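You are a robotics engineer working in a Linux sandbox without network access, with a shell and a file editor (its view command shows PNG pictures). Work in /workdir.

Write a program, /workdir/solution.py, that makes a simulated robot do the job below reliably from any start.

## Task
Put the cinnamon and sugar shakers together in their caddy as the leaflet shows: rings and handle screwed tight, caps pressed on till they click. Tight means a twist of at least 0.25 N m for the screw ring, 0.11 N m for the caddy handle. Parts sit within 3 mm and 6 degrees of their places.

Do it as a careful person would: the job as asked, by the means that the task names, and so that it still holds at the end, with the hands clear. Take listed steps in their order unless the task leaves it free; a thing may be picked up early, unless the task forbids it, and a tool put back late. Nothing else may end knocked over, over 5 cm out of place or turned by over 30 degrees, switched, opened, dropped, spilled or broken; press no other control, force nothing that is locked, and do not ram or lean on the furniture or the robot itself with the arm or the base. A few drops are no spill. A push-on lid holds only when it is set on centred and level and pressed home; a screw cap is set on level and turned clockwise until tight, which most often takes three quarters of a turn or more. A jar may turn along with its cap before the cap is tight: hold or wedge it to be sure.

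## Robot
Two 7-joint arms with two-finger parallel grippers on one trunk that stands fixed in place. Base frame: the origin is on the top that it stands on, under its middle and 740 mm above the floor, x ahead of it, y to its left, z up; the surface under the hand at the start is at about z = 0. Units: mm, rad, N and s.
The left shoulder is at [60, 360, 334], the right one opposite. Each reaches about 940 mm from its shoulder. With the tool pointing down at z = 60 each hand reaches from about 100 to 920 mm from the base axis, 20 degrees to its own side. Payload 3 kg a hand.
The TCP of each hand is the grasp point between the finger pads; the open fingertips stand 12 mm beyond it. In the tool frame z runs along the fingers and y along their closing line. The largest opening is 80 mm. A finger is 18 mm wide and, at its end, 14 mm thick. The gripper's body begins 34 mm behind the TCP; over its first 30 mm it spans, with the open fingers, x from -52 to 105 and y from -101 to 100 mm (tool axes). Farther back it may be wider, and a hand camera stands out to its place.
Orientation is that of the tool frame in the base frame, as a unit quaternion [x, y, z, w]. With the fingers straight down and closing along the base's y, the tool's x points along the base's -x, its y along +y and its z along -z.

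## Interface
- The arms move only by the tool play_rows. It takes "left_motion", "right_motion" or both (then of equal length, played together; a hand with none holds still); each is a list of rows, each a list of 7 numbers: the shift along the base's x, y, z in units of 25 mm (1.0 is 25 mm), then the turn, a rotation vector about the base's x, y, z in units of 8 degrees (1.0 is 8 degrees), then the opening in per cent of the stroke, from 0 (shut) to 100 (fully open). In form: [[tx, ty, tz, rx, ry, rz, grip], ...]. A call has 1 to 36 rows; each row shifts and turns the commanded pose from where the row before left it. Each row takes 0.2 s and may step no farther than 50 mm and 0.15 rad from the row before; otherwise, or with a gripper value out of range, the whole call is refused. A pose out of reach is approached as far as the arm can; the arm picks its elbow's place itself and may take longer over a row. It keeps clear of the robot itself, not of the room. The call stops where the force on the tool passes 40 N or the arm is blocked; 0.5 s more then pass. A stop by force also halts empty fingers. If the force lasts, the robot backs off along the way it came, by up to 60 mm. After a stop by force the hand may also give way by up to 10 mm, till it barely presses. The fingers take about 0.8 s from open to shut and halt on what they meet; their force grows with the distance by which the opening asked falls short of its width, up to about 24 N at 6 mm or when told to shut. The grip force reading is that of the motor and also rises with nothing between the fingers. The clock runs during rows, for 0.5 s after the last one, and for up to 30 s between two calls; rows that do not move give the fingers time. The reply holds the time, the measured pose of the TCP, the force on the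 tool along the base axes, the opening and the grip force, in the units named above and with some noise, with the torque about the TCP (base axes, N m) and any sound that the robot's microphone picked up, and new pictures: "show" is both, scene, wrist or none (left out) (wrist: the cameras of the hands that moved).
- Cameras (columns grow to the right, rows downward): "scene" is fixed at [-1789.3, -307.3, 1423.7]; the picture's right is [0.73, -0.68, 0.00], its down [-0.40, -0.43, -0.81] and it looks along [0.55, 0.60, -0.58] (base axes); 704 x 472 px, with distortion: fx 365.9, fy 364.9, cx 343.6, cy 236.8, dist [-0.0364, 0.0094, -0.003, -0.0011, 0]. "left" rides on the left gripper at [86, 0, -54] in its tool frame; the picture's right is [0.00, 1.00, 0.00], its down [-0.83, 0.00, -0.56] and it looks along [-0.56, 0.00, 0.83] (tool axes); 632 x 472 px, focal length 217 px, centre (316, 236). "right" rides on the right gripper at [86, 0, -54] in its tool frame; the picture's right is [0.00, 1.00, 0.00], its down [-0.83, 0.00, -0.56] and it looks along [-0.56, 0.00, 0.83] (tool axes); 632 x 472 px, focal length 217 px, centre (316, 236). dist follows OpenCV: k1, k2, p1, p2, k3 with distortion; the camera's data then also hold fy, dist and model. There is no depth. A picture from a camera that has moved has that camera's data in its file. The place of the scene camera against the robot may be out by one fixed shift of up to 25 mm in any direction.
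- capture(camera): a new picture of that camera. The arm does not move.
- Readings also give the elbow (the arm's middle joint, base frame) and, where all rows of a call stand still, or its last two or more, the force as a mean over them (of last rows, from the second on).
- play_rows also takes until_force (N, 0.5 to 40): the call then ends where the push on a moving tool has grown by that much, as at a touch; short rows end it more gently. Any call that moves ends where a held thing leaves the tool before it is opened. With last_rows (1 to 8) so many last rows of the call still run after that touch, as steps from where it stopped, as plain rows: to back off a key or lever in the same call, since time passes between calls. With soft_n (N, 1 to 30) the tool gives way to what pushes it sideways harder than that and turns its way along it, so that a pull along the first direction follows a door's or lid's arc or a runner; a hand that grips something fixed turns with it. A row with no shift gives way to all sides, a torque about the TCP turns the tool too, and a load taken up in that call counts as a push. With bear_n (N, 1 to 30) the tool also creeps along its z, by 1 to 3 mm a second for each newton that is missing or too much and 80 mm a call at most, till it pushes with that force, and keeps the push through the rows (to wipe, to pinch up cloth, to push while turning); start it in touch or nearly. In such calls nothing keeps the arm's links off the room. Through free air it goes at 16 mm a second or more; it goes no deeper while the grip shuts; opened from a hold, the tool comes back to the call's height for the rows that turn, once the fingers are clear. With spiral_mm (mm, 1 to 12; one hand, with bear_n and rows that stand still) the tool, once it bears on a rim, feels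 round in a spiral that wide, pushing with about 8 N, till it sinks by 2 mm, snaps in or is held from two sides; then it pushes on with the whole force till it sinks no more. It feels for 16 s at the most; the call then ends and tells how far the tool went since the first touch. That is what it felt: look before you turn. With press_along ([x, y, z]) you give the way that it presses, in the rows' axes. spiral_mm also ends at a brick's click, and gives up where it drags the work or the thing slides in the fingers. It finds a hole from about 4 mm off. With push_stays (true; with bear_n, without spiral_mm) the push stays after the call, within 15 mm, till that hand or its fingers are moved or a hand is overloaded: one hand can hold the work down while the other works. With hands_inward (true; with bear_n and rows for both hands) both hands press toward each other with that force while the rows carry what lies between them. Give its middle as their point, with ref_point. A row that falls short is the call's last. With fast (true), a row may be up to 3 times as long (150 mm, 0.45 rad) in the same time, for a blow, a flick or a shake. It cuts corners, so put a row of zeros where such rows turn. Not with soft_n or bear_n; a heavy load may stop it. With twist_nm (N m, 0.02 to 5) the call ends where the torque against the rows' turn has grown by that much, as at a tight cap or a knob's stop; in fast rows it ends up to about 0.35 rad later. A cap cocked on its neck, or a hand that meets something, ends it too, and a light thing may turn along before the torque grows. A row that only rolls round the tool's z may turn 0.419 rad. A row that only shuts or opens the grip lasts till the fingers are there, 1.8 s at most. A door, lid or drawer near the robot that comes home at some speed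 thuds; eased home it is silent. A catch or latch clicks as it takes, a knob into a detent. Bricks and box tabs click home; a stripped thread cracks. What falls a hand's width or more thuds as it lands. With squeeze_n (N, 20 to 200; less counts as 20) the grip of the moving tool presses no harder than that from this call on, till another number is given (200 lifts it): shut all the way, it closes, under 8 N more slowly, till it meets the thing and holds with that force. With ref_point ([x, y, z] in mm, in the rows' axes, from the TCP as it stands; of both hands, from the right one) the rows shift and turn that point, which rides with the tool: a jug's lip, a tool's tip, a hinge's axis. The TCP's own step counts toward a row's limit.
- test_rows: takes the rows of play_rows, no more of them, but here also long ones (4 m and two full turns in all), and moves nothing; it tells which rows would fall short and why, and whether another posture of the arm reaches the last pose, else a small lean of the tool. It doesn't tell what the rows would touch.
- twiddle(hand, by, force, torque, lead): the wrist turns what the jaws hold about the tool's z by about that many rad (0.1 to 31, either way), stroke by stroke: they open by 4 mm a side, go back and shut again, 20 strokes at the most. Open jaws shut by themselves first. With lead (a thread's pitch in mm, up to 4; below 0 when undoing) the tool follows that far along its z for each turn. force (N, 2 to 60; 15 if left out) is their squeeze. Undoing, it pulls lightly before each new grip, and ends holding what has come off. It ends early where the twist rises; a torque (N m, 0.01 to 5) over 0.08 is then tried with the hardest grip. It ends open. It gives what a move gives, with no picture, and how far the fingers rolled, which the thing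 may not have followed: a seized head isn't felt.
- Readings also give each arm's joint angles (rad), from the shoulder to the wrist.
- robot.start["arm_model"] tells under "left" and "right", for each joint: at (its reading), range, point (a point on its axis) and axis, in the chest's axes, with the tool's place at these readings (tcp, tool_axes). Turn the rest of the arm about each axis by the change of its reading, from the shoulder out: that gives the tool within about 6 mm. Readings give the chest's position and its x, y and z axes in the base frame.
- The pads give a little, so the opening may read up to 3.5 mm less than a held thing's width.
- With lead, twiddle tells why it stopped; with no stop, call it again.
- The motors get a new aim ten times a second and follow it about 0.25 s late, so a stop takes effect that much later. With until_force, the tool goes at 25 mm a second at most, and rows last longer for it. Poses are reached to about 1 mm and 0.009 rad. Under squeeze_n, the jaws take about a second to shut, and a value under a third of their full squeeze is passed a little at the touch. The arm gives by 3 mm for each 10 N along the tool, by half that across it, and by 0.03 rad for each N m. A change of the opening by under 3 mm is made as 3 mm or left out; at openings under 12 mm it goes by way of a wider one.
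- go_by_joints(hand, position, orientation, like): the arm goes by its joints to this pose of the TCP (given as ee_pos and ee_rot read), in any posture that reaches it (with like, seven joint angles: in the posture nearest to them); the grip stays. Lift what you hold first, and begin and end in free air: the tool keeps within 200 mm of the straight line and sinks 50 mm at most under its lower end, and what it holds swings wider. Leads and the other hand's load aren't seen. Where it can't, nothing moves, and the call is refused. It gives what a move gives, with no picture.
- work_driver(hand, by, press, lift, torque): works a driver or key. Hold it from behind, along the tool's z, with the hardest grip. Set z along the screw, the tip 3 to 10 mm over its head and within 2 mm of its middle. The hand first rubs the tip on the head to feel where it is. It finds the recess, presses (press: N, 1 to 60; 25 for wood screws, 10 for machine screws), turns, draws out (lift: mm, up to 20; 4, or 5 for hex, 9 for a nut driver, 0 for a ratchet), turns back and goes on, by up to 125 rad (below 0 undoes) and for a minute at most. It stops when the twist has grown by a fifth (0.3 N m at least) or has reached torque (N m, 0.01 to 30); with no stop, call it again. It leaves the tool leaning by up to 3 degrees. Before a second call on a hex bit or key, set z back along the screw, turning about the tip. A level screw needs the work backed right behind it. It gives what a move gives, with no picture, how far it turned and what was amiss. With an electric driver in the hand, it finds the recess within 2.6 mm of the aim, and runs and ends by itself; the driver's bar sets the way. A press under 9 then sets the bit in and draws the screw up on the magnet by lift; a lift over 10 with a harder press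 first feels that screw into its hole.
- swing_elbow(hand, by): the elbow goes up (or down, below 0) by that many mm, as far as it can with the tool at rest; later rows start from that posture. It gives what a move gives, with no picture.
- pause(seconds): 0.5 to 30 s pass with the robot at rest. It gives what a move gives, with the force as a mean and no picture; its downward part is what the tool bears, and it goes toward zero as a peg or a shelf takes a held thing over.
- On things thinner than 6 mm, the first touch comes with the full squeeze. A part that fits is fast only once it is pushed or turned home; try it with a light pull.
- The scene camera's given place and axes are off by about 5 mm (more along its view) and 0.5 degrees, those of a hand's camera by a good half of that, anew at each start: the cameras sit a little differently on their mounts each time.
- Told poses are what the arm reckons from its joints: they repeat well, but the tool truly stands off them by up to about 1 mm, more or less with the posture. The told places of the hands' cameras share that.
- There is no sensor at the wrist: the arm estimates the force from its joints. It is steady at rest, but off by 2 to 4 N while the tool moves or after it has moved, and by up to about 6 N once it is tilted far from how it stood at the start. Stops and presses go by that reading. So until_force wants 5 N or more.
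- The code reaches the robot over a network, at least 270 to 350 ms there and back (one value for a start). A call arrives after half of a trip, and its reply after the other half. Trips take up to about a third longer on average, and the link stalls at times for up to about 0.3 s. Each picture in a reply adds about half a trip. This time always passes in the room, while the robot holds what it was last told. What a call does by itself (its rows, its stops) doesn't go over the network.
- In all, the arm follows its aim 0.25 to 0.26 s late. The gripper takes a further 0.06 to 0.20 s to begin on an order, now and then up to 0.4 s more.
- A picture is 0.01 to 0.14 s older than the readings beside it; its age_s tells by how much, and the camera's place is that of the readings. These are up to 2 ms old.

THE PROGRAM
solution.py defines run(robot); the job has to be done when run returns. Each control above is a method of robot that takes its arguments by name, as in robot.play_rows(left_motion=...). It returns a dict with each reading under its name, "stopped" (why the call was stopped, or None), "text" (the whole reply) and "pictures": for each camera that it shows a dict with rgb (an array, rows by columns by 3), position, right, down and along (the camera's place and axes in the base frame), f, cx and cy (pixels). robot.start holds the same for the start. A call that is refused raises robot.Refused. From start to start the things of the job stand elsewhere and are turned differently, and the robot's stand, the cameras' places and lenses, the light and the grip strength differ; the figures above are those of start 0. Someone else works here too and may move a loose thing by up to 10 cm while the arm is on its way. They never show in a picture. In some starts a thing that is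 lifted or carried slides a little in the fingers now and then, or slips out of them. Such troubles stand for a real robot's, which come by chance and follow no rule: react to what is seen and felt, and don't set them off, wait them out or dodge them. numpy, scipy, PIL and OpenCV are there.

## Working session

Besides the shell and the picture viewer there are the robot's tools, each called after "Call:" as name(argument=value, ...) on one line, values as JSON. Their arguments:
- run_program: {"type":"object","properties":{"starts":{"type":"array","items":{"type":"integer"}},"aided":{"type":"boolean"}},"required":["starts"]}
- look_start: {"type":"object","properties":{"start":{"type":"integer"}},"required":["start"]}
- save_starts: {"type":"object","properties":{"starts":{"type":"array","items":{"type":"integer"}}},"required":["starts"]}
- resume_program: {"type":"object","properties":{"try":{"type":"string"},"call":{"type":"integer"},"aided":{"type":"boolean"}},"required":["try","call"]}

Start 0 reads:
time: 0.0
left_ee_pos: [535.1, 162.3, 328.0]
left_ee_rot: [0.0, 1.0, 0.0, 0.0]
left_wrist_force: [0.0, 0.0, 0.0]
left_ft_torque: [0.0, 0.0, 0.0]
left_opening: 79.9
left_gripper_force: 0.0
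left_joint angles: [0.265, -0.093, 0.127, 2.187, 0.014, 1.045, 0.386]
left_elbow: [108.0, 336.0, 656.0]
right_ee_pos: [525.0, -360.7, 342.7]
right_ee_rot: [0.0, 1.0, 0.0, -0.001]
right_wrist_force: [0.0, 0.0, 0.0]
right_ft_torque: [0.0, 0.0, 0.0]
right_opening: 79.9
right_gripper_force: 0.0
right_joint angles: [0.003, -0.255, -0.003, 2.323, -0.002, 1.073, -0.002]
right_elbow: [60.8, -360.1, 660.9]
chest position: [-0.2, -0.0, 333.9]
chest axes: [[1.0, 0.0004, 0.0], [-0.0004, 1.0, 0.0], [0.0, 0.0, 1.0]]
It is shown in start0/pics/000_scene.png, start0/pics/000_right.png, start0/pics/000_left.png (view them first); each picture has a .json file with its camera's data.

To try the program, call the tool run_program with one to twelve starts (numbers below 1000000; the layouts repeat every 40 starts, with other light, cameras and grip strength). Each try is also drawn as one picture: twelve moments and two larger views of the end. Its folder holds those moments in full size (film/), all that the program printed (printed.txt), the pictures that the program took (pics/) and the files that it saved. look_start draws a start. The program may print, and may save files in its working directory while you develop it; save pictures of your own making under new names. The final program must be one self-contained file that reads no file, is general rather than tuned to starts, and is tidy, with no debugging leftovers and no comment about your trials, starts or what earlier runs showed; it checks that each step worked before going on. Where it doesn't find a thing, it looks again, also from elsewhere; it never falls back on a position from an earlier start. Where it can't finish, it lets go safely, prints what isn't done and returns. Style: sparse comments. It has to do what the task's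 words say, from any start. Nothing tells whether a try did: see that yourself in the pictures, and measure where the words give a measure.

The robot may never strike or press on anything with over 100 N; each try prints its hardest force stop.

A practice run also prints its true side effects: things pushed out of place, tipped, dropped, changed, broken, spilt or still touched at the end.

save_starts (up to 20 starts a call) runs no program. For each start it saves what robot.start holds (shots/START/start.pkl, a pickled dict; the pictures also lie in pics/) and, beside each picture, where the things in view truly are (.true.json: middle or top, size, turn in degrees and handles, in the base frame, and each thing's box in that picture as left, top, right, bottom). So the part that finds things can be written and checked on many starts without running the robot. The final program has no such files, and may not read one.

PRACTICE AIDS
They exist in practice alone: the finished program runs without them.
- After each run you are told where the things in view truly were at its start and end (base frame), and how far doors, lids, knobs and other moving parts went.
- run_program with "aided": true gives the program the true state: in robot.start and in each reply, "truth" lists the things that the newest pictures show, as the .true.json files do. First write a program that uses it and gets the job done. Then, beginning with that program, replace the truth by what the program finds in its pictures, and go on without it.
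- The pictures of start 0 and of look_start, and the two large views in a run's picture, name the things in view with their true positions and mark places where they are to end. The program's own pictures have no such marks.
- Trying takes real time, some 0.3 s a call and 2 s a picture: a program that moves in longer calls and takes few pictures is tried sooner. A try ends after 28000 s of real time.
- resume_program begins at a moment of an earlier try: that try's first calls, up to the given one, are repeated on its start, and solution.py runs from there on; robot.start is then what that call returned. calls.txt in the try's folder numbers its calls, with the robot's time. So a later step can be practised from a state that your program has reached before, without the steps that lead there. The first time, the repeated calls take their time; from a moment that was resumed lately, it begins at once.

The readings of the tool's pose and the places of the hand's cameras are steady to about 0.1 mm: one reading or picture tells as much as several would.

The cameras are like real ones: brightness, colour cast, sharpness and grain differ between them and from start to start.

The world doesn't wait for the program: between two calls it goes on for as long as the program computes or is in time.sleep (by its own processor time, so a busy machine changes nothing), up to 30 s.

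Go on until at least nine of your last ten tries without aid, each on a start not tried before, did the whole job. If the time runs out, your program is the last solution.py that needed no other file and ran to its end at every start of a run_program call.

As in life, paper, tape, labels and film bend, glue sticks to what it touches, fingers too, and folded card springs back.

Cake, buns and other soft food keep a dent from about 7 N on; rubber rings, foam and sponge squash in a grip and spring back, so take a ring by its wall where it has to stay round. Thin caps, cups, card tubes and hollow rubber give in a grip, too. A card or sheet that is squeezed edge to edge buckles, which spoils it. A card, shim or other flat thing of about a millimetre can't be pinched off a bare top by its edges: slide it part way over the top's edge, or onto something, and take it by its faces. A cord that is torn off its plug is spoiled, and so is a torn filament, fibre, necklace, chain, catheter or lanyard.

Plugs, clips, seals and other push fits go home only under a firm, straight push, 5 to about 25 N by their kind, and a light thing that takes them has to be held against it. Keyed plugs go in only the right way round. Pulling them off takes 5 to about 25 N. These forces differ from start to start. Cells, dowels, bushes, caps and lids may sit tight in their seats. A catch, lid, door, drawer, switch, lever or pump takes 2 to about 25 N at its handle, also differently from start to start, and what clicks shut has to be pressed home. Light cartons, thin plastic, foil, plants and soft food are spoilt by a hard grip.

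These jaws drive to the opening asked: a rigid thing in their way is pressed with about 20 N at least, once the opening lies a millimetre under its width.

```bash
cd /workdir; ls -laR . | head -50; cat start0/pics/*.json; nproc; free -g; python3 -c "import cv2, scipy, numpy; print(cv2.__version__, scipy.__version__, numpy.__version__)"; pip list 2>/dev/null
```

```text
.:
total 16
drwxr-xr-x  4 agent agent 4096 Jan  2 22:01 .
drwxr-xr-x 22 root  root  4096 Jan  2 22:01 ..
drwxr-xr-x  2 agent agent 4096 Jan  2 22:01 pics
drwxr-xr-x  3 agent agent 4096 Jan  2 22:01 start0

./pics:
total 8
drwxr-xr-x 2 agent agent 4096 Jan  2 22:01 .
drwxr-xr-x 4 agent agent 4096 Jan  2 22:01 ..

./start0:
total 12
drwxr-xr-x 3 agent agent 4096 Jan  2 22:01 .
drwxr-xr-x 4 agent agent 4096 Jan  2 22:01 ..
drwxr-xr-x 2 agent agent 4096 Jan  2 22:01 pics

./start0/pics:
total 1384
drwxr-xr-x 2 agent agent   4096 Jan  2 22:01 .
drwxr-xr-x 3 agent agent   4096 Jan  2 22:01 ..
-rw-r--r-- 1 agent agent    193 Jan  1  1970 000_left.json
-rw-r--r-- 1 agent agent 417918 Jan  1  1970 000_left.png
-rw-r--r-- 1 agent agent    194 Jan  1  1970 000_right.json
-rw-r--r-- 1 agent agent 379599 Jan  1  1970 000_right.png
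-rw-r--r-- 1 agent agent    277 Jan  1  1970 000_scene.json
-rw-r--r-- 1 agent agent 592978 Jan  1  1970 000_scene.png
{"position": [449.7, 161.9, 382.7], "right": [-0.0006, 1.0, 0.0014], "down": [0.8267, -0.0003, 0.5626], "along": [0.5626, 0.0016, -0.8267], "f": 216.8, "cx": 316.0, "cy": 236.0, "age_s": 0.057}{"position": [439.2, -361.7, 397.3], "right": [-0.0002, 1.0, 0.0014], "down": [0.8271, -0.0005, 0.5621], "along": [0.5621, 0.0013, -0.8271], "f": 216.8, "cx": 316.0, "cy": 236.0, "age_s": 0.024}{"position": [-1789.3, -307.3, 1423.7], "right": [0.7324, -0.6808, 0.0], "down": [-0.3968, -0.4269, -0.8126], "along": [0.5533, 0.5952, -0.5828], "f": 365.9, "cx": 343.6, "cy": 236.8, "fy": 364.9, "dist": [-0.0364, 0.0094, -0.003, -0.0011, 0], "model": "radial", "age_s": 0.06}2
               total        used        free      shared  buff/cache   available
Mem:               3           0           3           0           0           3
Swap:              0           0           0
4.12.0 1.16.1 2.3.5
```

View /workdir/start0/pics/000_scene.png

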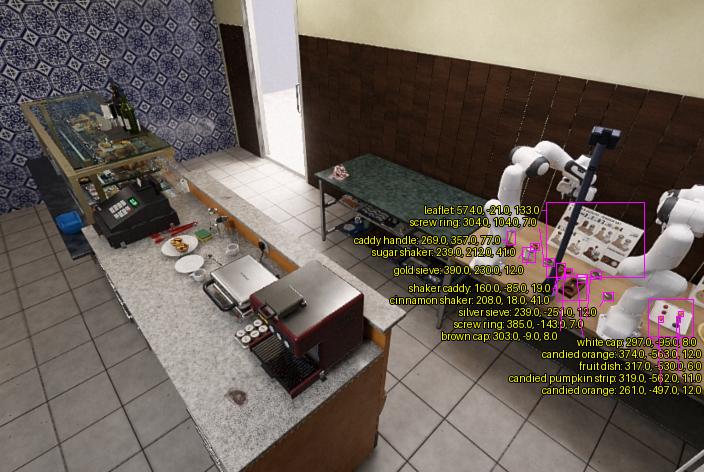

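View /workdir/start0/pics/000_right.png

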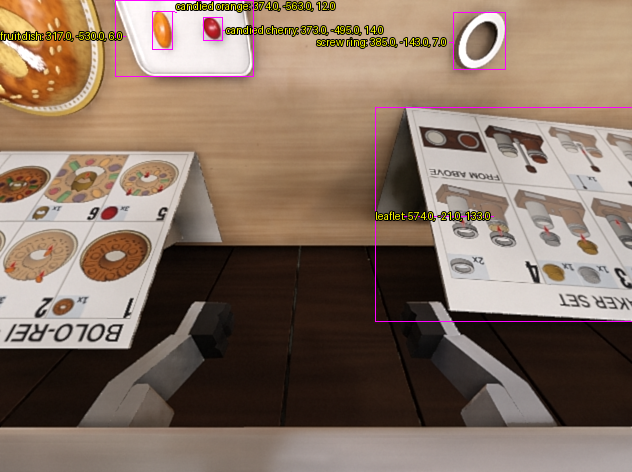

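View /workdir/start0/pics/000_left.png

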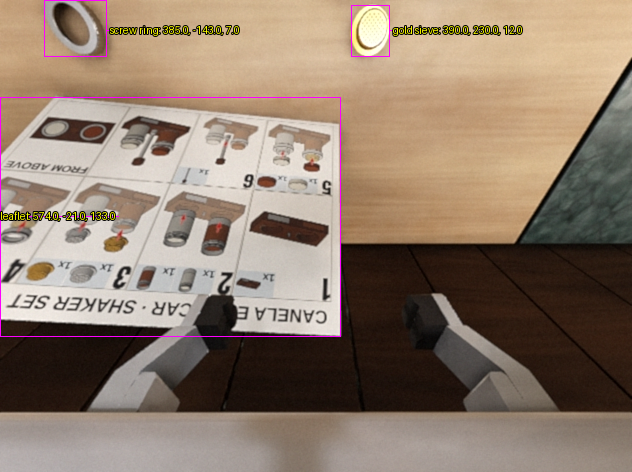

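Call:
save_starts(starts=[0,1,2,3,4,5,6,7,8,9,10,11,12,13,14,15,16,17,18,19])

```text
shots/0: start.pkl, pics/000_scene.true.json, pics/000_right.true.json, pics/000_left.true.json
shots/1: start.pkl, pics/000_scene.true.json, pics/000_right.true.json, pics/000_left.true.json
shots/2: start.pkl, pics/000_scene.true.json, pics/000_right.true.json, pics/000_left.true.json
shots/3: start.pkl, pics/000_scene.true.json, pics/000_right.true.json, pics/000_left.true.json
shots/4: start.pkl, pics/000_scene.true.json, pics/000_right.true.json, pics/000_left.true.json
shots/5: start.pkl, pics/000_scene.true.json, pics/000_right.true.json, pics/000_left.true.json
shots/6: start.pkl, pics/000_scene.true.json, pics/000_right.true.json, pics/000_left.true.json
shots/7: start.pkl, pics/000_scene.true.json, pics/000_right.true.json, pics/000_left.true.json
shots/8: start.pkl, pics/000_scene.true.json, pics/000_right.true.json, pics/000_left.true.json
shots/9: start.pkl, pics/000_scene.true.json, pics/000_right.true.json, pics/000_left.true.json
shots/10: start.pkl, pics/000_scene.true.json, pics/000_right.true.json, pics/000_left.true.json
shots/11: start.pkl, pics/000_scene.true.json, pics/000_right.true.json, pics/000_left.true.json
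shots/12: start.pkl, pics/000_scene.true.json, pics/000_right.true.json, pics/000_left.true.json
shots/13: start.pkl, pics/000_scene.true.json, pics/000_right.true.json, pics/000_left.true.json
shots/14: start.pkl, pics/000_scene.true.json, pics/000_right.true.json, pics/000_left.true.json
shots/15: start.pkl, pics/000_scene.true.json, pics/000_right.true.json, pics/000_left.true.json
shots/16: start.pkl, pics/000_scene.true.json, pics/000_right.true.json, pics/000_left.true.json
shots/17: start.pkl, pics/000_scene.true.json, pics/000_right.true.json, pics/000_left.true.json
shots/18: start.pkl, pics/000_scene.true.json, pics/000_right.true.json, pics/000_left.true.json
shots/19: start.pkl, pics/000_scene.true.json, pics/000_right.true.json, pics/000_left.true.json
```

Call:
look_start(start=1)

```text
time: 0.0
left_ee_pos: [395.6, 570.4, 314.3]
left_ee_rot: [0.0, 1.0, 0.001, 0.001]
left_wrist_force: [0.0, 0.0, 0.0]
left_ft_torque: [0.0, 0.0, 0.0]
left_opening: 79.9
left_gripper_force: 0.0
left_joint angles: [-0.546, -0.445, -0.012, 2.574, -0.007, 1.011, -0.553]
left_elbow: [7.0, 328.9, 654.9]
right_ee_pos: [557.9, 47.9, 320.3]
right_ee_rot: [0.0, 1.0, 0.0, 0.0]
right_wrist_force: [0.0, 0.0, 0.0]
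right_ft_torque: [0.0, 0.0, 0.0]
right_opening: 79.9
right_gripper_force: 0.2
right_joint angles: [0.623, 0.3, 0.072, 1.7, -0.023, 1.143, 0.702]
right_elbow: [195.9, -255.0, 612.0]
chest position: [-0.1, -0.2, 333.9]
chest axes: [[1.0, 0.0004, 0.0], [-0.0004, 1.0, 0.0], [0.0, 0.0, 1.0]]
pictures: runs/002_start1/pics/000_scene.png, runs/002_start1/pics/000_right.png, runs/002_start1/pics/000_left.png
```

```bash
cd /workdir; cat shots/0/pics/000_scene.true.json; echo; cat shots/0/pics/000_left.true.json; echo; python3 -c "
import pickle
d=pickle.load(open('shots/0/start.pkl','rb'))
for k,v in d.items():
    if k=='pictures':
        for c,p in v.items(): print(c,{a:(b if a!='rgb' else b.shape) for a,b in p.items()})
    else: print(k,':',v)
"
```

```text
{"time_s": 0.0, "things": [{"name": "shaker caddy", "centre": [160.0, -85.0, 19.0], "size": [164.0, 76.0, 38.0], "yaw": 173.0, "tilt": 0, "foot_top_z": [0.0, 38.0], "box": [557, 277, 586, 300]}, {"name": "cinnamon shaker", "centre": [208.0, 18.0, 41.0], "size": [50.0, 50.0, 82.0], "yaw": 31.0, "tilt": 0, "foot_top_z": [0.0, 82.0], "box": [556, 263, 565, 279]}, {"name": "gold sieve", "centre": [390.0, 230.0, 12.0], "size": [48.0, 48.0, 23.0], "yaw": -134.0, "tilt": 0, "foot_top_z": [0.0, 23.0], "box": [530, 243, 539, 250]}, {"name": "sugar shaker", "centre": [239.0, 212.0, 41.0], "size": [50.0, 50.0, 82.0], "yaw": 22.0, "tilt": 0, "foot_top_z": [0.0, 82.0], "box": [522, 247, 535, 262]}, {"name": "silver sieve", "centre": [239.0, -251.0, 12.0], "size": [48.0, 48.0, 23.0], "yaw": 9.0, "tilt": 0, "foot_top_z": [0.0, 23.0], "box": [603, 292, 613, 300]}, {"name": "screw ring", "centre": [385.0, -143.0, 7.0], "size": [56.0, 56.0, 15.0], "yaw": 73.0, "tilt": 0, "foot_top_z": [0.0, 15.0], "box": [590, 271, 601, 279]}, {"name":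 "brown cap", "centre": [303.0, -9.0, 8.0], "size": [44.0, 44.0, 16.0], "yaw": -49.0, "tilt": 0, "foot_top_z": [0.0, 16.0], "box": [564, 268, 572, 274]}, {"name": "screw ring", "centre": [304.0, 104.0, 7.0], "size": [56.0, 56.0, 15.0], "yaw": 163.0, "tilt": 0, "foot_top_z": [0.0, 15.0], "box": [543, 258, 554, 266]}, {"name": "white cap", "centre": [297.0, -95.0, 8.0], "size": [44.0, 44.0, 16.0], "yaw": 135.0, "tilt": 0, "foot_top_z": [0.0, 16.0], "box": [577, 274, 587, 282]}, {"name": "caddy handle", "centre": [269.0, 357.0, 77.0], "size": [28.0, 28.0, 143.0], "yaw": 76.0, "tilt": 0, "foot_top_z": [5.0, 148.0], "box": [507, 231, 515, 244]}, {"name": "leaflet", "centre": [574.0, -21.0, 133.0], "size": [420.0, 193.0, 265.0], "yaw": -95.0, "tilt": 0, "foot_top_z": [0.0, 265.0], "box": [546, 202, 644, 277]}, {"name": "candied cherry", "centre": [373.0, -495.0, 14.0], "size": [22.0, 22.0, 19.0], "yaw": 20.0, "tilt": 0, "foot_top_z": [4.0, 23.0]}, {"name": "candied orange", "centre": [374.0, -563.0, 12.0], "size": [37.0, 20.0, 15.0], "yaw": -15.0, "tilt": 0, "foot_top_z": [4.0, 19.0], "box": [678, 311, 683, 316]}, {"name": "fruit dish", "centre": [317.0, -530.0, 6.0], "size": [160.0, 210.0, 12.0], "yaw": -90.0, "tilt": 0, "foot_top_z": [0.0, 12.0], "box": [648, 299, 693, 336]}, {"name": "candied pumpkin strip", "centre": [319.0, -562.0, 11.0], "size": [37.0, 14.0, 14.0], "yaw": 9.0, "tilt": 0, "foot_top_z": [4.0, 19.0], "box": [676, 316, 680, 322]}, {"name": "candied orange", "centre": [261.0, -497.0, 12.0], "size": [37.0, 20.0, 15.0], "yaw": 18.0, "tilt": 0, "foot_top_z": [4.0, 19.0], "box": [658, 316, 663, 322]}]}
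{"time_s": 0.0, "things": [{"name": "shaker caddy", "centre": [160.0, -85.0, 19.0], "size": [164.0, 76.0, 38.0], "yaw": 173.0, "tilt": 0, "foot_top_z": [0.0, 38.0]}, {"name": "cinnamon shaker", "centre": [208.0, 18.0, 41.0], "size": [50.0, 50.0, 82.0], "yaw": 31.0, "tilt": 0, "foot_top_z": [0.0, 82.0]}, {"name": "gold sieve", "centre": [390.0, 230.0, 12.0], "size": [48.0, 48.0, 23.0], "yaw": -134.0, "tilt": 0, "foot_top_z": [0.0, 23.0], "box": [351, 5, 389, 56]}, {"name": "sugar shaker", "centre": [239.0, 212.0, 41.0], "size": [50.0, 50.0, 82.0], "yaw": 22.0, "tilt": 0, "foot_top_z": [0.0, 82.0]}, {"name": "silver sieve", "centre": [239.0, -251.0, 12.0], "size": [48.0, 48.0, 23.0], "yaw": 9.0, "tilt": 0, "foot_top_z": [0.0, 23.0]}, {"name": "screw ring", "centre": [385.0, -143.0, 7.0], "size": [56.0, 56.0, 15.0], "yaw": 73.0, "tilt": 0, "foot_top_z": [0.0, 15.0], "box": [44, 0, 106, 56]}, {"name": "brown cap", "centre": [303.0, -9.0, 8.0], "size": [44.0, 44.0, 16.0], "yaw": -49.0, "tilt": 0, "foot_top_z": [0.0, 16.0]}, {"name": "screw ring", "centre": [304.0, 104.0, 7.0], "size": [56.0, 56.0, 15.0], "yaw": 163.0, "tilt": 0, "foot_top_z": [0.0, 15.0]}, {"name": "white cap", "centre": [297.0, -95.0, 8.0], "size": [44.0, 44.0, 16.0], "yaw": 135.0, "tilt": 0, "foot_top_z": [0.0, 16.0]}, {"name": "caddy handle", "centre": [269.0, 357.0, 77.0], "size": [28.0, 28.0, 143.0], "yaw": 76.0, "tilt": 0, "foot_top_z": [5.0, 148.0]}, {"name": "leaflet", "centre": [574.0, -21.0, 133.0], "size": [420.0, 193.0, 265.0], "yaw": -95.0, "tilt": 0, "foot_top_z": [0.0, 265.0], "box": [0, 97, 340, 336]}, {"name": "candied cherry", "centre": [373.0, -495.0, 14.0], "size": [22.0, 22.0, 19.0], "yaw": 20.0, "tilt": 0, "foot_top_z": [4.0, 23.0]}, {"name": "candied orange", "centre": [374.0, -563.0, 12.0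], "size": [37.0, 20.0, 15.0], "yaw": -15.0, "tilt": 0, "foot_top_z": [4.0, 19.0]}, {"name": "fruit dish", "centre": [317.0, -530.0, 6.0], "size": [160.0, 210.0, 12.0], "yaw": -90.0, "tilt": 0, "foot_top_z": [0.0, 12.0]}, {"name": "candied pumpkin strip", "centre": [319.0, -562.0, 11.0], "size": [37.0, 14.0, 14.0], "yaw": 9.0, "tilt": 0, "foot_top_z": [4.0, 19.0]}, {"name": "candied orange", "centre": [261.0, -497.0, 12.0], "size": [37.0, 20.0, 15.0], "yaw": 18.0, "tilt": 0, "foot_top_z": [4.0, 19.0]}]}
stopped : None
text : time: 0.0
left_ee_pos: [535.1, 162.3, 328.0]
left_ee_rot: [0.0, 1.0, 0.0, 0.0]
left_wrist_force: [0.0, 0.0, 0.0]
left_ft_torque: [0.0, 0.0, 0.0]
left_opening: 79.9
left_gripper_force: 0.0
left_joint angles: [0.265, -0.093, 0.127, 2.187, 0.014, 1.045, 0.386]
left_elbow: [108.0, 336.0, 656.0]
right_ee_pos: [525.0, -360.7, 342.7]
right_ee_rot: [0.0, 1.0, 0.0, -0.001]
right_wrist_force: [0.0, 0.0, 0.0]
right_ft_torque: [0.0, 0.0, 0.0]
right_opening: 79.9
right_gripper_force: 0.0
right_joint angles: [0.003, -0.255, -0.003, 2.323, -0.002, 1.073, -0.002]
right_elbow: [60.8, -360.1, 660.9]
chest position: [-0.2, -0.0, 333.9]
chest axes: [[1.0, 0.0004, 0.0], [-0.0004, 1.0, 0.0], [0.0, 0.0, 1.0]]
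time : 0.0
left_ee_pos : [535.1, 162.3, 328.0]
left_ee_rot : [0.0, 1.0, 0.0, 0.0]
left_wrist_force : [0.0, 0.0, 0.0]
left_ft_torque : [0.0, 0.0, 0.0]
left_opening : 79.9
left_gripper_force : 0.0
left_joint angles : [0.265, -0.093, 0.127, 2.187, 0.014, 1.045, 0.386]
left_elbow : [108.0, 336.0, 656.0]
right_ee_pos : [525.0, -360.7, 342.7]
right_ee_rot : [0.0, 1.0, 0.0, -0.001]
right_wrist_force : [0.0, 0.0, 0.0]
right_ft_torque : [0.0, 0.0, 0.0]
right_opening : 79.9
right_gripper_force : 0.0
right_joint angles : [0.003, -0.255, -0.003, 2.323, -0.002, 1.073, -0.002]
right_elbow : [60.8, -360.1, 660.9]
chest position : [-0.2, -0.0, 333.9]
chest axes : [[1.0, 0.0004, 0.0], [-0.0004, 1.0, 0.0], [0.0, 0.0, 1.0]]
scene {'position': array([-1789.3,  -307.3,  1423.7]), 'right': array([ 0.7324, -0.6808,  0.    ]), 'down': array([-0.3968, -0.4269, -0.8126]), 'along': array([ 0.5533,  0.5952, -0.5828]), 'f': 365.9, 'cx': 343.6, 'cy': 236.8, 'fy': 364.9, 'dist': array([-0.0364,  0.0094, -0.003 , -0.0011,  0.    ]), 'model': 'radial', 'age_s': 0.06, 'rgb': (472, 704, 3)}
right {'position': array([ 439.2, -361.7,  397.3]), 'right': array([-2.0e-04,  1.0e+00,  1.4e-03]), 'down': array([ 8.271e-01, -5.000e-04,  5.621e-01]), 'along': array([ 0.5621,  0.0013, -0.8271]), 'f': 216.8, 'cx': 316.0, 'cy': 236.0, 'age_s': 0.024, 'rgb': (472, 632, 3)}
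left {'position': array([449.7, 161.9, 382.7]), 'right': array([-6.0e-04,  1.0e+00,  1.4e-03]), 'down': array([ 8.267e-01, -3.000e-04,  5.626e-01]), 'along': array([ 0.5626,  0.0016, -0.8267]), 'f': 216.8, 'cx': 316.0, 'cy': 236.0, 'age_s': 0.057, 'rgb': (472, 632, 3)}
arm_model : {'left': {'at': [0.26494, -0.0925, 0.12723, 2.1876, 0.01344, 1.04598, 0.38502], 'range': [[-2.86234, 2.86234], [-1.72788, 1.72788], [-2.86234, 2.86234], [0.10472, 3.03687], [-2.86234, 2.86234], [-0.57596, 3.12414], [-3.64774, 2.07694]], 'point': [[60.0, 360.0, 0.0], [60.0, 360.0, 0.0], [31.9, 367.6, 314.7], [107.8, 336.2, 322.2], [453.7, 195.0, 201.1], [453.7, 195.0, 201.1], [535.2, 161.9, 94.1]], 'axis': [[0.0, 0.0, -1.0], [0.2618, 0.9651, 0.0], [0.0891, -0.0242, -0.9957], [0.3815, 0.9243, 0.0117], [-0.802, 0.3247, 0.5013], [0.3753, 0.9269, 0.0], [0.0002, -0.0001, 1.0]], 'slides': [False, False, False, False, False, False, False], 'tcp': [535.2, 162.0, -5.9], 'tool_axes': [[-1.0, -0.0003, 0.0002], [-0.0003, 1.0, 0.0001], [-0.0002, 0.0001, -1.0]]}, 'right': {'at': [0.00279, -0.25412, -0.00436, 2.32303, -0.00105, 1.07355, -0.00087], 'range': [[-2.86234, 2.86234], [-1.72788, 1.72788], [-2.86234, 2.86234], [0.10472, 3.03687], [-2.86234, 2.86234], [-0.57596, 3.12414], [-3.64774, 2.07694]], 'point': [[60.0, -360.0, 0.0], [60.0, -360.0, 0.0], [-19.5, -360.2, 305.9], [60.4, -360.4, 326.6], [437.1, -360.8, 215.6], [437.1, -360.8, 215.6], [525.0, -360.8, 108.6]], 'axis': [[0.0, 0.0, 1.0], [-0.0028, 1.0, 0.0], [-0.2515, -0.0007, 0.9679], [0.0014, 1.0, 0.0011], [0.8785, -0.0007, -0.4778], [0.0009, 1.0, 0.0001], [-0.001, 0.0001, -1.0]], 'slides': [False, False, False, False, False, False, False], 'tcp': [524.9, -360.8, 8.6], 'tool_axes': [[-1.0, -0.0001, 0.001], [-0.0001, 1.0, 0.0001], [-0.001, 0.0001, -1.0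]]}}
```

View /workdir/runs/002_start1/pics/000_scene.png

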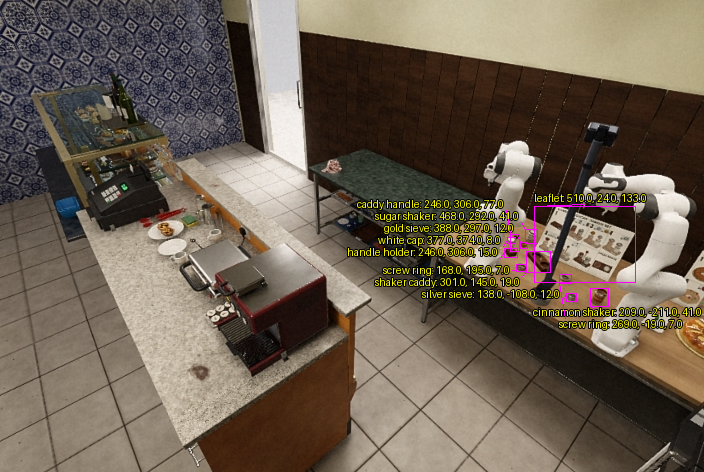

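View /workdir/runs/002_start1/pics/000_right.png

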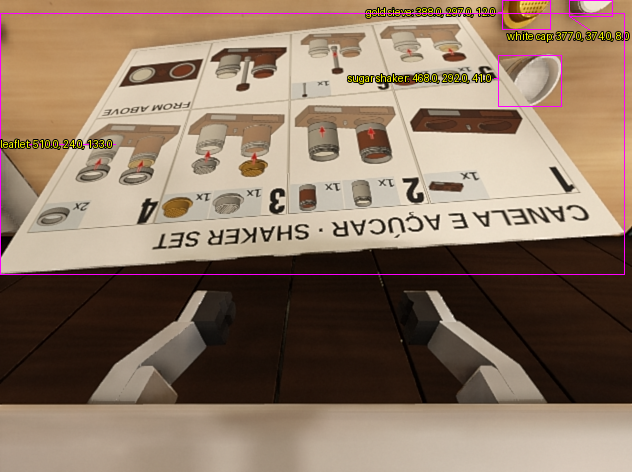

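Call:
save_starts(starts=[20,21,22,23,24,25,26,27,28,29,30,31,32,33,34,35,36,37,38,39])

```text
shots/20: start.pkl, pics/000_scene.true.json, pics/000_right.true.json, pics/000_left.true.json
shots/21: start.pkl, pics/000_scene.true.json, pics/000_right.true.json, pics/000_left.true.json
shots/22: start.pkl, pics/000_scene.true.json, pics/000_right.true.json, pics/000_left.true.json
shots/23: start.pkl, pics/000_scene.true.json, pics/000_right.true.json, pics/000_left.true.json
shots/24: start.pkl, pics/000_scene.true.json, pics/000_right.true.json, pics/000_left.true.json
shots/25: start.pkl, pics/000_scene.true.json, pics/000_right.true.json, pics/000_left.true.json
shots/26: start.pkl, pics/000_scene.true.json, pics/000_right.true.json, pics/000_left.true.json
shots/27: start.pkl, pics/000_scene.true.json, pics/000_right.true.json, pics/000_left.true.json
shots/28: start.pkl, pics/000_scene.true.json, pics/000_right.true.json, pics/000_left.true.json
shots/29: start.pkl, pics/000_scene.true.json, pics/000_right.true.json, pics/000_left.true.json
shots/30: start.pkl, pics/000_scene.true.json, pics/000_right.true.json, pics/000_left.true.json
shots/31: start.pkl, pics/000_scene.true.json, pics/000_right.true.json, pics/000_left.true.json
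shots/32: start.pkl, pics/000_scene.true.json, pics/000_right.true.json, pics/000_left.true.json
shots/33: start.pkl, pics/000_scene.true.json, pics/000_right.true.json, pics/000_left.true.json
shots/34: start.pkl, pics/000_scene.true.json, pics/000_right.true.json, pics/000_left.true.json
shots/35: start.pkl, pics/000_scene.true.json, pics/000_right.true.json, pics/000_left.true.json
shots/36: start.pkl, pics/000_scene.true.json, pics/000_right.true.json, pics/000_left.true.json
shots/37: start.pkl, pics/000_scene.true.json, pics/000_right.true.json, pics/000_left.true.json
shots/38: start.pkl, pics/000_scene.true.json, pics/000_right.true.json, pics/000_left.true.json
shots/39: start.pkl, pics/000_scene.true.json, pics/000_right.true.json, pics/000_left.true.json
```

```bash
cd /workdir; cat > tab.py <<'E'
import json,pickle,glob,os
for s in range(40):
    if not os.path.exists(f'shots/{s}'): continue
    T={}
    for c in ('scene','left','right'):
        for t in json.load(open(f'shots/{s}/pics/000_{c}.true.json'))['things']:
            T[(t['name'],tuple(t['centre']))]=t
    d=pickle.load(open(f'shots/{s}/start.pkl','rb'))
    print(s,'L',d['left_ee_pos'],'R',d['right_ee_pos'])
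    print('   ','; '.join(f"{k[0]} {int(k[1][0])},{int(k[1][1])}"+(f" y{int(t['yaw'])}" if k[0] in('shaker caddy','leaflet') else '') for k,t in sorted(T.items()) if not k[0].startswith('candied')))
E
python3 tab.py | head -40
```

```text
0 L [535.1, 162.3, 328.0] R [525.0, -360.7, 342.7]
    brown cap 303,-9; caddy handle 269,357; cinnamon shaker 208,18; fruit dish 317,-530; gold sieve 390,230; leaflet 574,-21 y-95; screw ring 304,104; screw ring 385,-143; shaker caddy 160,-85 y173; silver sieve 239,-251; sugar shaker 239,212; white cap 297,-95
1 L [395.6, 570.4, 314.3] R [557.9, 47.9, 320.3]
    caddy handle 246,306; cinnamon shaker 209,-211; gold sieve 388,297; handle holder 246,306; leaflet 510,24 y-85; screw ring 168,195; screw ring 269,-19; shaker caddy 301,145 y58; silver sieve 138,-108; sugar shaker 468,292; white cap 377,374
2 L [539.1, 173.5, 302.0] R [504.1, -271.4, 336.7]
    brown cap 265,-196; caddy handle 429,230; cinnamon shaker 259,-321; gold sieve 297,221; handle holder 429,230; leaflet 576,-55 y-97; screw ring 124,-131; screw ring 279,38; shaker caddy 316,-65 y6; silver sieve 389,-192; sugar shaker 170,58; white cap 354,88
3 L [588.1, 114.8, 273.4] R [444.3, -311.5, 320.6]
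    brown cap 230,-112; caddy handle 323,127; cinnamon shaker 241,-382; gold sieve 314,44; handle holder 323,127; leaflet 592,-202 y-83; screw ring 141,18; screw ring 216,-227; shaker caddy 323,-133 y-96; silver sieve 334,-378; sugar shaker 506,127; white cap 131,237
4 L [516.7, 191.8, 262.9] R [611.7, -311.9, 291.7]
    brown cap 272,-207; caddy handle 272,174; cinnamon shaker 188,-172; gold sieve 370,-118; handle holder 272,174; leaflet 608,-87 y-88; screw ring 368,389; screw ring 400,-224; shaker caddy 340,49 y-6; silver sieve 204,96; sugar shaker 104,165; white cap 148,6
5 L [633.4, 278.4, 321.6] R [529.2, -156.5, 274.1]
    brown cap 388,79; cinnamon shaker 300,-209; gold sieve 229,274; handle holder 321,200; leaflet 581,30 y-92; screw ring 208,-119; screw ring 407,-267; shaker caddy 290,52 y-83; sugar shaker 427,210; white cap 200,1
6 L [553.7, 82.0, 329.9] R [496.7, -367.8, 280.7]
    brown cap 232,-246; caddy handle 373,334; cinnamon shaker 427,-235; fruit dish 317,-530; gold sieve 294,-154; leaflet 598,-55 y-92; screw ring 140,-252; screw ring 432,141; shaker caddy 180,-34 y33; silver sieve 211,-171; sugar shaker 325,108; white cap 423,241
7 L [459.0, 301.0, 323.1] R [643.5, -163.4, 273.5]
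    brown cap 150,-185; caddy handle 414,329; cinnamon shaker 319,-262; gold sieve 225,-19; handle holder 414,329; leaflet 575,-21 y-92; screw ring 99,-85; screw ring 316,-107; shaker caddy 359,146 y174; silver sieve 417,-66; sugar shaker 455,245; white cap 210,243
8 L [557.5, 49.6, 266.9] R [502.9, -399.7, 260.8]
    brown cap 229,-302; cinnamon shaker 412,-135; fruit dish 317,-530; leaflet 597,62 y-87; leaflet 623,-780 y-90; screw ring 425,14; shaker caddy 225,-120 y173; silver sieve 395,-277; sugar shaker 259,19; white cap 384,120
9 L [554.7, 317.2, 339.0] R [601.4, -295.1, 334.2]
    brown cap 355,-68; caddy handle 379,255; gold sieve 59,210; handle holder 379,255; leaflet 578,101 y-91; screw ring 328,-167; screw ring 401,369; shaker caddy 213,-22 y16; silver sieve 224,-219; sugar shaker 374,170; white cap 244,170
10 L [473.6, 343.4, 347.5] R [485.2, 1.4, 339.7]
    brown cap 92,-156; caddy handle 193,274; cinnamon shaker 373,-289; gold sieve 289,268; handle holder 193,274; leaflet 466,85 y-85; screw ring 221,-196; shaker caddy 238,-55 y-13; sugar shaker 245,60; white cap 75,214
11 L [192.4, 758.5, 283.9] R [484.3, 29.9, 320.1]
    brown cap 410,322; caddy handle 165,593; cinnamon shaker 374,-31; fruit dish 317,-230; gold sieve 349,471; handle holder 165,593; leaflet 591,338 y-88; screw ring 152,234; screw ring 203,384; shaker caddy 366,191 y-24; sugar shaker 323,728; white cap 301,299
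12 L [552.1, -92.2, 284.6] R [402.3, -549.3, 329.7]
    brown cap 258,-454; caddy handle 252,198; cinnamon shaker 272,-332; fruit dish 267,-680; gold sieve 225,-191; leaflet 560,-135 y-88; screw ring 71,120; shaker caddy 159,4 y177; silver sieve 113,-199; sugar shaker 318,48; white cap 217,-108
13 L [643.0, 240.3, 262.4] R [517.2, -272.1, 275.8]
    brown cap 404,-236; caddy handle 322,150; cinnamon shaker 320,-171; gold sieve 270,-68; handle holder 322,150; leaflet 590,-102 y-96; screw ring 178,-92; screw ring 418,101; shaker caddy 207,68 y105; silver sieve 277,-279; sugar shaker 484,199; white cap 403,208
14 L [539.4, 342.6, 270.5] R [596.8, -161.5, 317.4]
    caddy handle 322,355; cinnamon shaker 206,-238; gold sieve 78,212; handle holder 322,355; leaflet 606,26 y-92; screw ring 305,-171; screw ring 395,37; shaker caddy 269,0 y-93; silver sieve 166,-32; sugar shaker 290,187; white cap 424,139
15 L [652.6, 181.2, 348.9] R [593.4, -333.8, 303.3]
    brown cap 127,-109; caddy handle 283,201; cinnamon shaker 178,-22; gold sieve 397,180; leaflet 603,-106 y-89; screw ring 262,95; screw ring 441,-136; shaker caddy 280,-103 y-100; silver sieve 263,-284; sugar shaker 354,46; white cap 180,239
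16 L [549.2, -110.4, 281.5] R [400.5, -438.8, 265.2]
    brown cap 396,-38; fruit dish 317,-630; gold sieve 382,49; leaflet 578,-95 y-86; screw ring 131,-453; screw ring 228,81; shaker caddy 360,-409 y-80; silver sieve 191,-276; sugar shaker 107,101; white cap 293,-138
17 L [590.1, 254.5, 347.8] R [503.0, -267.5, 293.3]
    brown cap 365,-166; caddy handle 207,375; cinnamon shaker 286,75; fruit dish 267,-480; gold sieve 295,199; leaflet 529,-56 y-93; screw ring 21,160; screw ring 360,-87; shaker caddy 198,-136 y21; silver sieve 199,26; sugar shaker 347,344; white cap 108,194
18 L [621.9, 309.3, 340.7] R [577.3, -149.9, 304.2]
    cinnamon shaker 310,-140; gold sieve 237,-56; leaflet 539,163 y-96; screw ring 148,199; screw ring 180,73; shaker caddy 306,86 y-118; silver sieve 100,-166; sugar shaker 225,396; white cap 339,431
19 L [489.5, 233.2, 306.3] R [518.0, -304.3, 347.5]
    brown cap 376,-219; caddy handle 287,247; cinnamon shaker 115,-64; gold sieve 111,87; handle holder 287,247; leaflet 582,-29 y-88; screw ring 177,-153; screw ring 293,336; shaker caddy 293,-18 y-100; silver sieve 271,-152; sugar shaker 326,120; white cap 429,243Exception ignored on flushing sys.stdout:
BrokenPipeError: [Errno 32] Broken pipe
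```

```bash
cd /workdir; python3 tab.py | tail -40; python3 - <<'E'
import json
names={}
for s in range(40):
    for c in ('scene','left','right'):
        for t in json.load(open(f'shots/{s}/pics/000_{c}.true.json'))['things']:
            names.setdefault(t['name'],set()).add((tuple(t['size']),t['tilt'],tuple(t['foot_top_z']),tuple(k for k in t if k not in('name','centre','size','yaw','tilt','foot_top_z','box'))))
for n,v in names.items(): print(n,v if len(v)<8 else len(v))
E
```

```text
20 L [473.1, 200.8, 347.5] R [573.1, -360.3, 239.8]
    brown cap 397,-108; caddy handle 284,278; cinnamon shaker 357,-294; fruit dish 317,-530; handle holder 284,278; leaflet 555,89 y-88; screw ring 161,-100; screw ring 388,259; shaker caddy 290,-72 y-101; silver sieve 171,-232; sugar shaker 64,234
21 L [580.6, 336.8, 260.5] R [504.1, -179.4, 303.9]
    brown cap 172,-23; caddy handle 225,331; cinnamon shaker 256,25; gold sieve 232,-113; handle holder 225,331; leaflet 554,-33 y-88; screw ring 322,-131; shaker caddy 321,175 y-154; silver sieve 358,-308; sugar shaker 73,108; white cap 457,297
22 L [607.5, 69.5, 319.0] R [526.5, -393.0, 273.8]
    brown cap 278,-144; caddy handle 261,224; cinnamon shaker 305,-422; fruit dish 267,-580; gold sieve 152,120; leaflet 532,-74 y-93; screw ring 210,-347; screw ring 233,128; shaker caddy 153,-39 y52; silver sieve 164,-212; sugar shaker 343,94; white cap 361,12
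23 L [632.5, -50.8, 277.9] R [447.9, -520.3, 352.8]
    brown cap 401,-399; caddy handle 362,142; cinnamon shaker 334,-412; fruit dish 317,-630; gold sieve 144,-183; leaflet 595,-163 y-88; screw ring 336,-322; screw ring 359,60; shaker caddy 210,-57 y-146; silver sieve 327,-197; sugar shaker 431,-79; white cap 173,113
24 L [535.2, 304.6, 350.4] R [679.9, -129.6, 272.8]
    brown cap 336,-217; caddy handle 302,259; cinnamon shaker 249,-191; gold sieve 210,212; handle holder 302,259; leaflet 590,-52 y-96; screw ring 335,-318; screw ring 336,-65; shaker caddy 330,45 y-173; silver sieve 189,-21; sugar shaker 289,163; white cap 489,207
25 L [512.8, 415.4, 263.6] R [610.3, -85.9, 317.0]
    brown cap 184,198; caddy handle 287,298; cinnamon shaker 329,-326; gold sieve 131,5; handle holder 287,298; leaflet 581,29 y-90; screw ring 401,168; screw ring 419,18; shaker caddy 298,10 y-100; silver sieve 93,-131; white cap 366,290
26 L [426.3, 467.0, 273.1] R [529.2, 93.8, 282.7]
    brown cap 316,-12; caddy handle 324,622; cinnamon shaker 260,122; gold sieve 438,510; handle holder 324,622; leaflet 599,289 y-90; screw ring 270,424; screw ring 438,320; shaker caddy 86,143 y103; silver sieve 285,230; sugar shaker 399,589; white cap 288,325
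27 L [502.0, 372.4, 305.3] R [576.2, -41.0, 282.1]
    brown cap 74,-79; caddy handle 231,243; gold sieve 356,323; handle holder 231,243; leaflet 529,161 y-89; screw ring 330,45; screw ring 330,236; shaker caddy 165,62 y0; silver sieve 202,-170; sugar shaker 154,172; white cap 351,148
28 L [551.7, -92.1, 302.5] R [400.0, -487.7, 302.1]
    brown cap 351,-191; caddy handle 183,202; cinnamon shaker 423,-287; fruit dish 317,-630; gold sieve 292,-284; leaflet 589,-116 y-85; screw ring 333,119; screw ring 446,-424; shaker caddy 272,-111 y-90; silver sieve 145,-205; sugar shaker 469,217; white cap 113,50
29 L [634.3, -60.8, 299.3] R [380.9, -448.4, 306.3]
    brown cap 263,-464; caddy handle 421,147; cinnamon shaker 382,-394; fruit dish 317,-630; gold sieve 295,-231; leaflet 618,-93 y-91; screw ring 275,-110; shaker caddy 336,-14 y3; silver sieve 314,-313; sugar shaker 292,101
30 L [561.2, 315.9, 325.6] R [656.7, -177.8, 317.3]
    brown cap 426,-119; caddy handle 419,235; cinnamon shaker 405,-319; gold sieve 198,198; handle holder 419,235; leaflet 596,-77 y-93; screw ring 302,-152; screw ring 341,-4; shaker caddy 191,-6 y-141; silver sieve 418,-30; sugar shaker 73,135; white cap 288,120
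31 L [68.6, 780.1, 337.9] R [547.7, 71.8, 269.3]
    brown cap 181,162; caddy handle 377,743; cinnamon shaker 262,612; fruit dish 317,-30; gold sieve 164,720; handle holder 377,743; leaflet 605,473 y-93; leaflet 623,-280 y-90; screw ring 129,501; screw ring 395,157; shaker caddy 367,363 y-143; silver sieve 314,512; sugar shaker 382,617; white cap 272,695
32 L [626.9, 217.9, 293.8] R [506.1, -240.1, 270.5]
    brown cap 213,-257; caddy handle 328,272; cinnamon shaker 253,-132; fruit dish 317,-530; gold sieve 188,138; handle holder 328,272; leaflet 608,44 y-88; screw ring 172,252; screw ring 386,-206; shaker caddy 231,-17 y-154; sugar shaker 419,270; white cap 450,55
33 L [524.4, 122.1, 324.5] R [491.2, -313.9, 334.1]
    brown cap 352,-268; caddy handle 286,292; cinnamon shaker 280,-164; handle holder 286,292; leaflet 558,-73 y-87; screw ring 129,-63; screw ring 210,-261; shaker caddy 256,10 y-79; silver sieve 378,-152; sugar shaker 321,189; white cap 54,187
34 L [567.1, 324.8, 269.8] R [605.6, -277.7, 341.1]
    brown cap 402,-154; caddy handle 221,353; cinnamon shaker 253,-276; gold sieve 378,294; handle holder 221,353; leaflet 582,42 y-87; screw ring 188,112; screw ring 316,167; shaker caddy 274,-100 y-78; silver sieve 394,-78; sugar shaker 393,83; white cap 183,260
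35 L [581.0, 251.0, 312.1] R [517.1, -298.2, 267.9]
    brown cap 174,-255; caddy handle 339,250; cinnamon shaker 309,-277; fruit dish 317,-530; gold sieve 184,114; handle holder 339,250; leaflet 590,-30 y-92; screw ring 211,-100; screw ring 258,3; shaker caddy 361,-156 y155; silver sieve 437,16; sugar shaker 351,56; white cap 337,375
36 L [641.1, 177.1, 304.3] R [495.3, -311.3, 258.0]
    brown cap 194,-153; caddy handle 218,285; cinnamon shaker 373,-231; fruit dish 317,-530; gold sieve 381,-116; leaflet 597,-103 y-85; screw ring 165,62; screw ring 289,186; shaker caddy 359,-17 y12; silver sieve 208,-30; sugar shaker 99,219; white cap 264,102
37 L [560.3, 145.8, 318.8] R [615.9, -329.9, 308.5]
    brown cap 134,-127; cinnamon shaker 448,-56; gold sieve 184,-13; handle holder 388,293; leaflet 617,37 y-90; screw ring 220,-242; screw ring 437,24; shaker caddy 292,-10 y-90; silver sieve 324,-175; sugar shaker 376,159
38 L [543.9, 132.4, 301.3] R [508.6, -439.2, 248.3]
    brown cap 439,-392; caddy handle 170,221; cinnamon shaker 403,-217; fruit dish 317,-630; gold sieve 184,-243; leaflet 597,-170 y-85; screw ring 275,-126; screw ring 435,154; shaker caddy 304,68 y70; silver sieve 397,-92; sugar shaker 132,-18; white cap 418,54
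39 L [534.2, 407.5, 290.8] R [567.5, -96.3, 271.1]
    brown cap 430,-60; caddy handle 229,283; cinnamon shaker 449,-237; gold sieve 374,107; handle holder 229,283; leaflet 582,57 y-87; screw ring 286,-59; screw ring 334,-143; shaker caddy 143,75 y168; silver sieve 231,-188; white cap 335,246
shaker caddy {((164.0, 76.0, 38.0), 0, (0.0, 38.0), ())}
cinnamon shaker {((50.0, 50.0, 82.0), 0, (0.0, 82.0), ())}
gold sieve {((48.0, 48.0, 23.0), 0, (0.0, 23.0), ())}
sugar shaker {((50.0, 50.0, 82.0), 0, (0.0, 82.0), ())}
silver sieve {((48.0, 48.0, 23.0), 0, (0.0, 23.0), ())}
screw ring {((56.0, 56.0, 15.0), 0, (0.0, 15.0), ())}
brown cap {((44.0, 44.0, 16.0), 0, (0.0, 16.0), ())}
white cap {((44.0, 44.0, 16.0), 0, (0.0, 16.0), ())}
caddy handle {((28.0, 28.0, 143.0), 0, (5.0, 148.0), ())}
leaflet {((420.0, 193.0, 265.0), 0, (0.0, 265.0), ())}
candied cherry {((22.0, 22.0, 19.0), 0, (4.0, 23.0), ())}
candied orange {((37.0, 20.0, 15.0), 0, (4.0, 19.0), ())}
fruit dish {((160.0, 210.0, 12.0), 0, (0.0, 12.0), ())}
candied pumpkin strip {((37.0, 14.0, 14.0), 0, (4.0, 19.0), ())}
handle holder {((50.0, 50.0, 30.0), 0, (0.0, 30.0), ())}
candied fig {((28.0, 28.0, 28.0), 0, (4.0, 32.0), ())}
```

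```bash
cd /workdir; python3 - <<'E'
import cv2,numpy as np,pickle
for k in range(2):
    ims=[]
    for s in range(k*20,k*20+20):
        d=pickle.load(open(f'shots/{s}/start.pkl','rb'))
        im=d['pictures']['scene']['rgb'][:,:,::-1].copy()
        im=cv2.resize(im,(352,236),interpolation=cv2.INTER_AREA)
        cv2.putText(im,str(s),(5,20),0,0.7,(0,255,255),2)
        ims.append(im)
    cv2.imwrite(f'pics/scenes{k}.png',np.vstack([np.hstack(ims[i*5:i*5+5]) for i in range(4)]))
E
```

```text
(no output)
```

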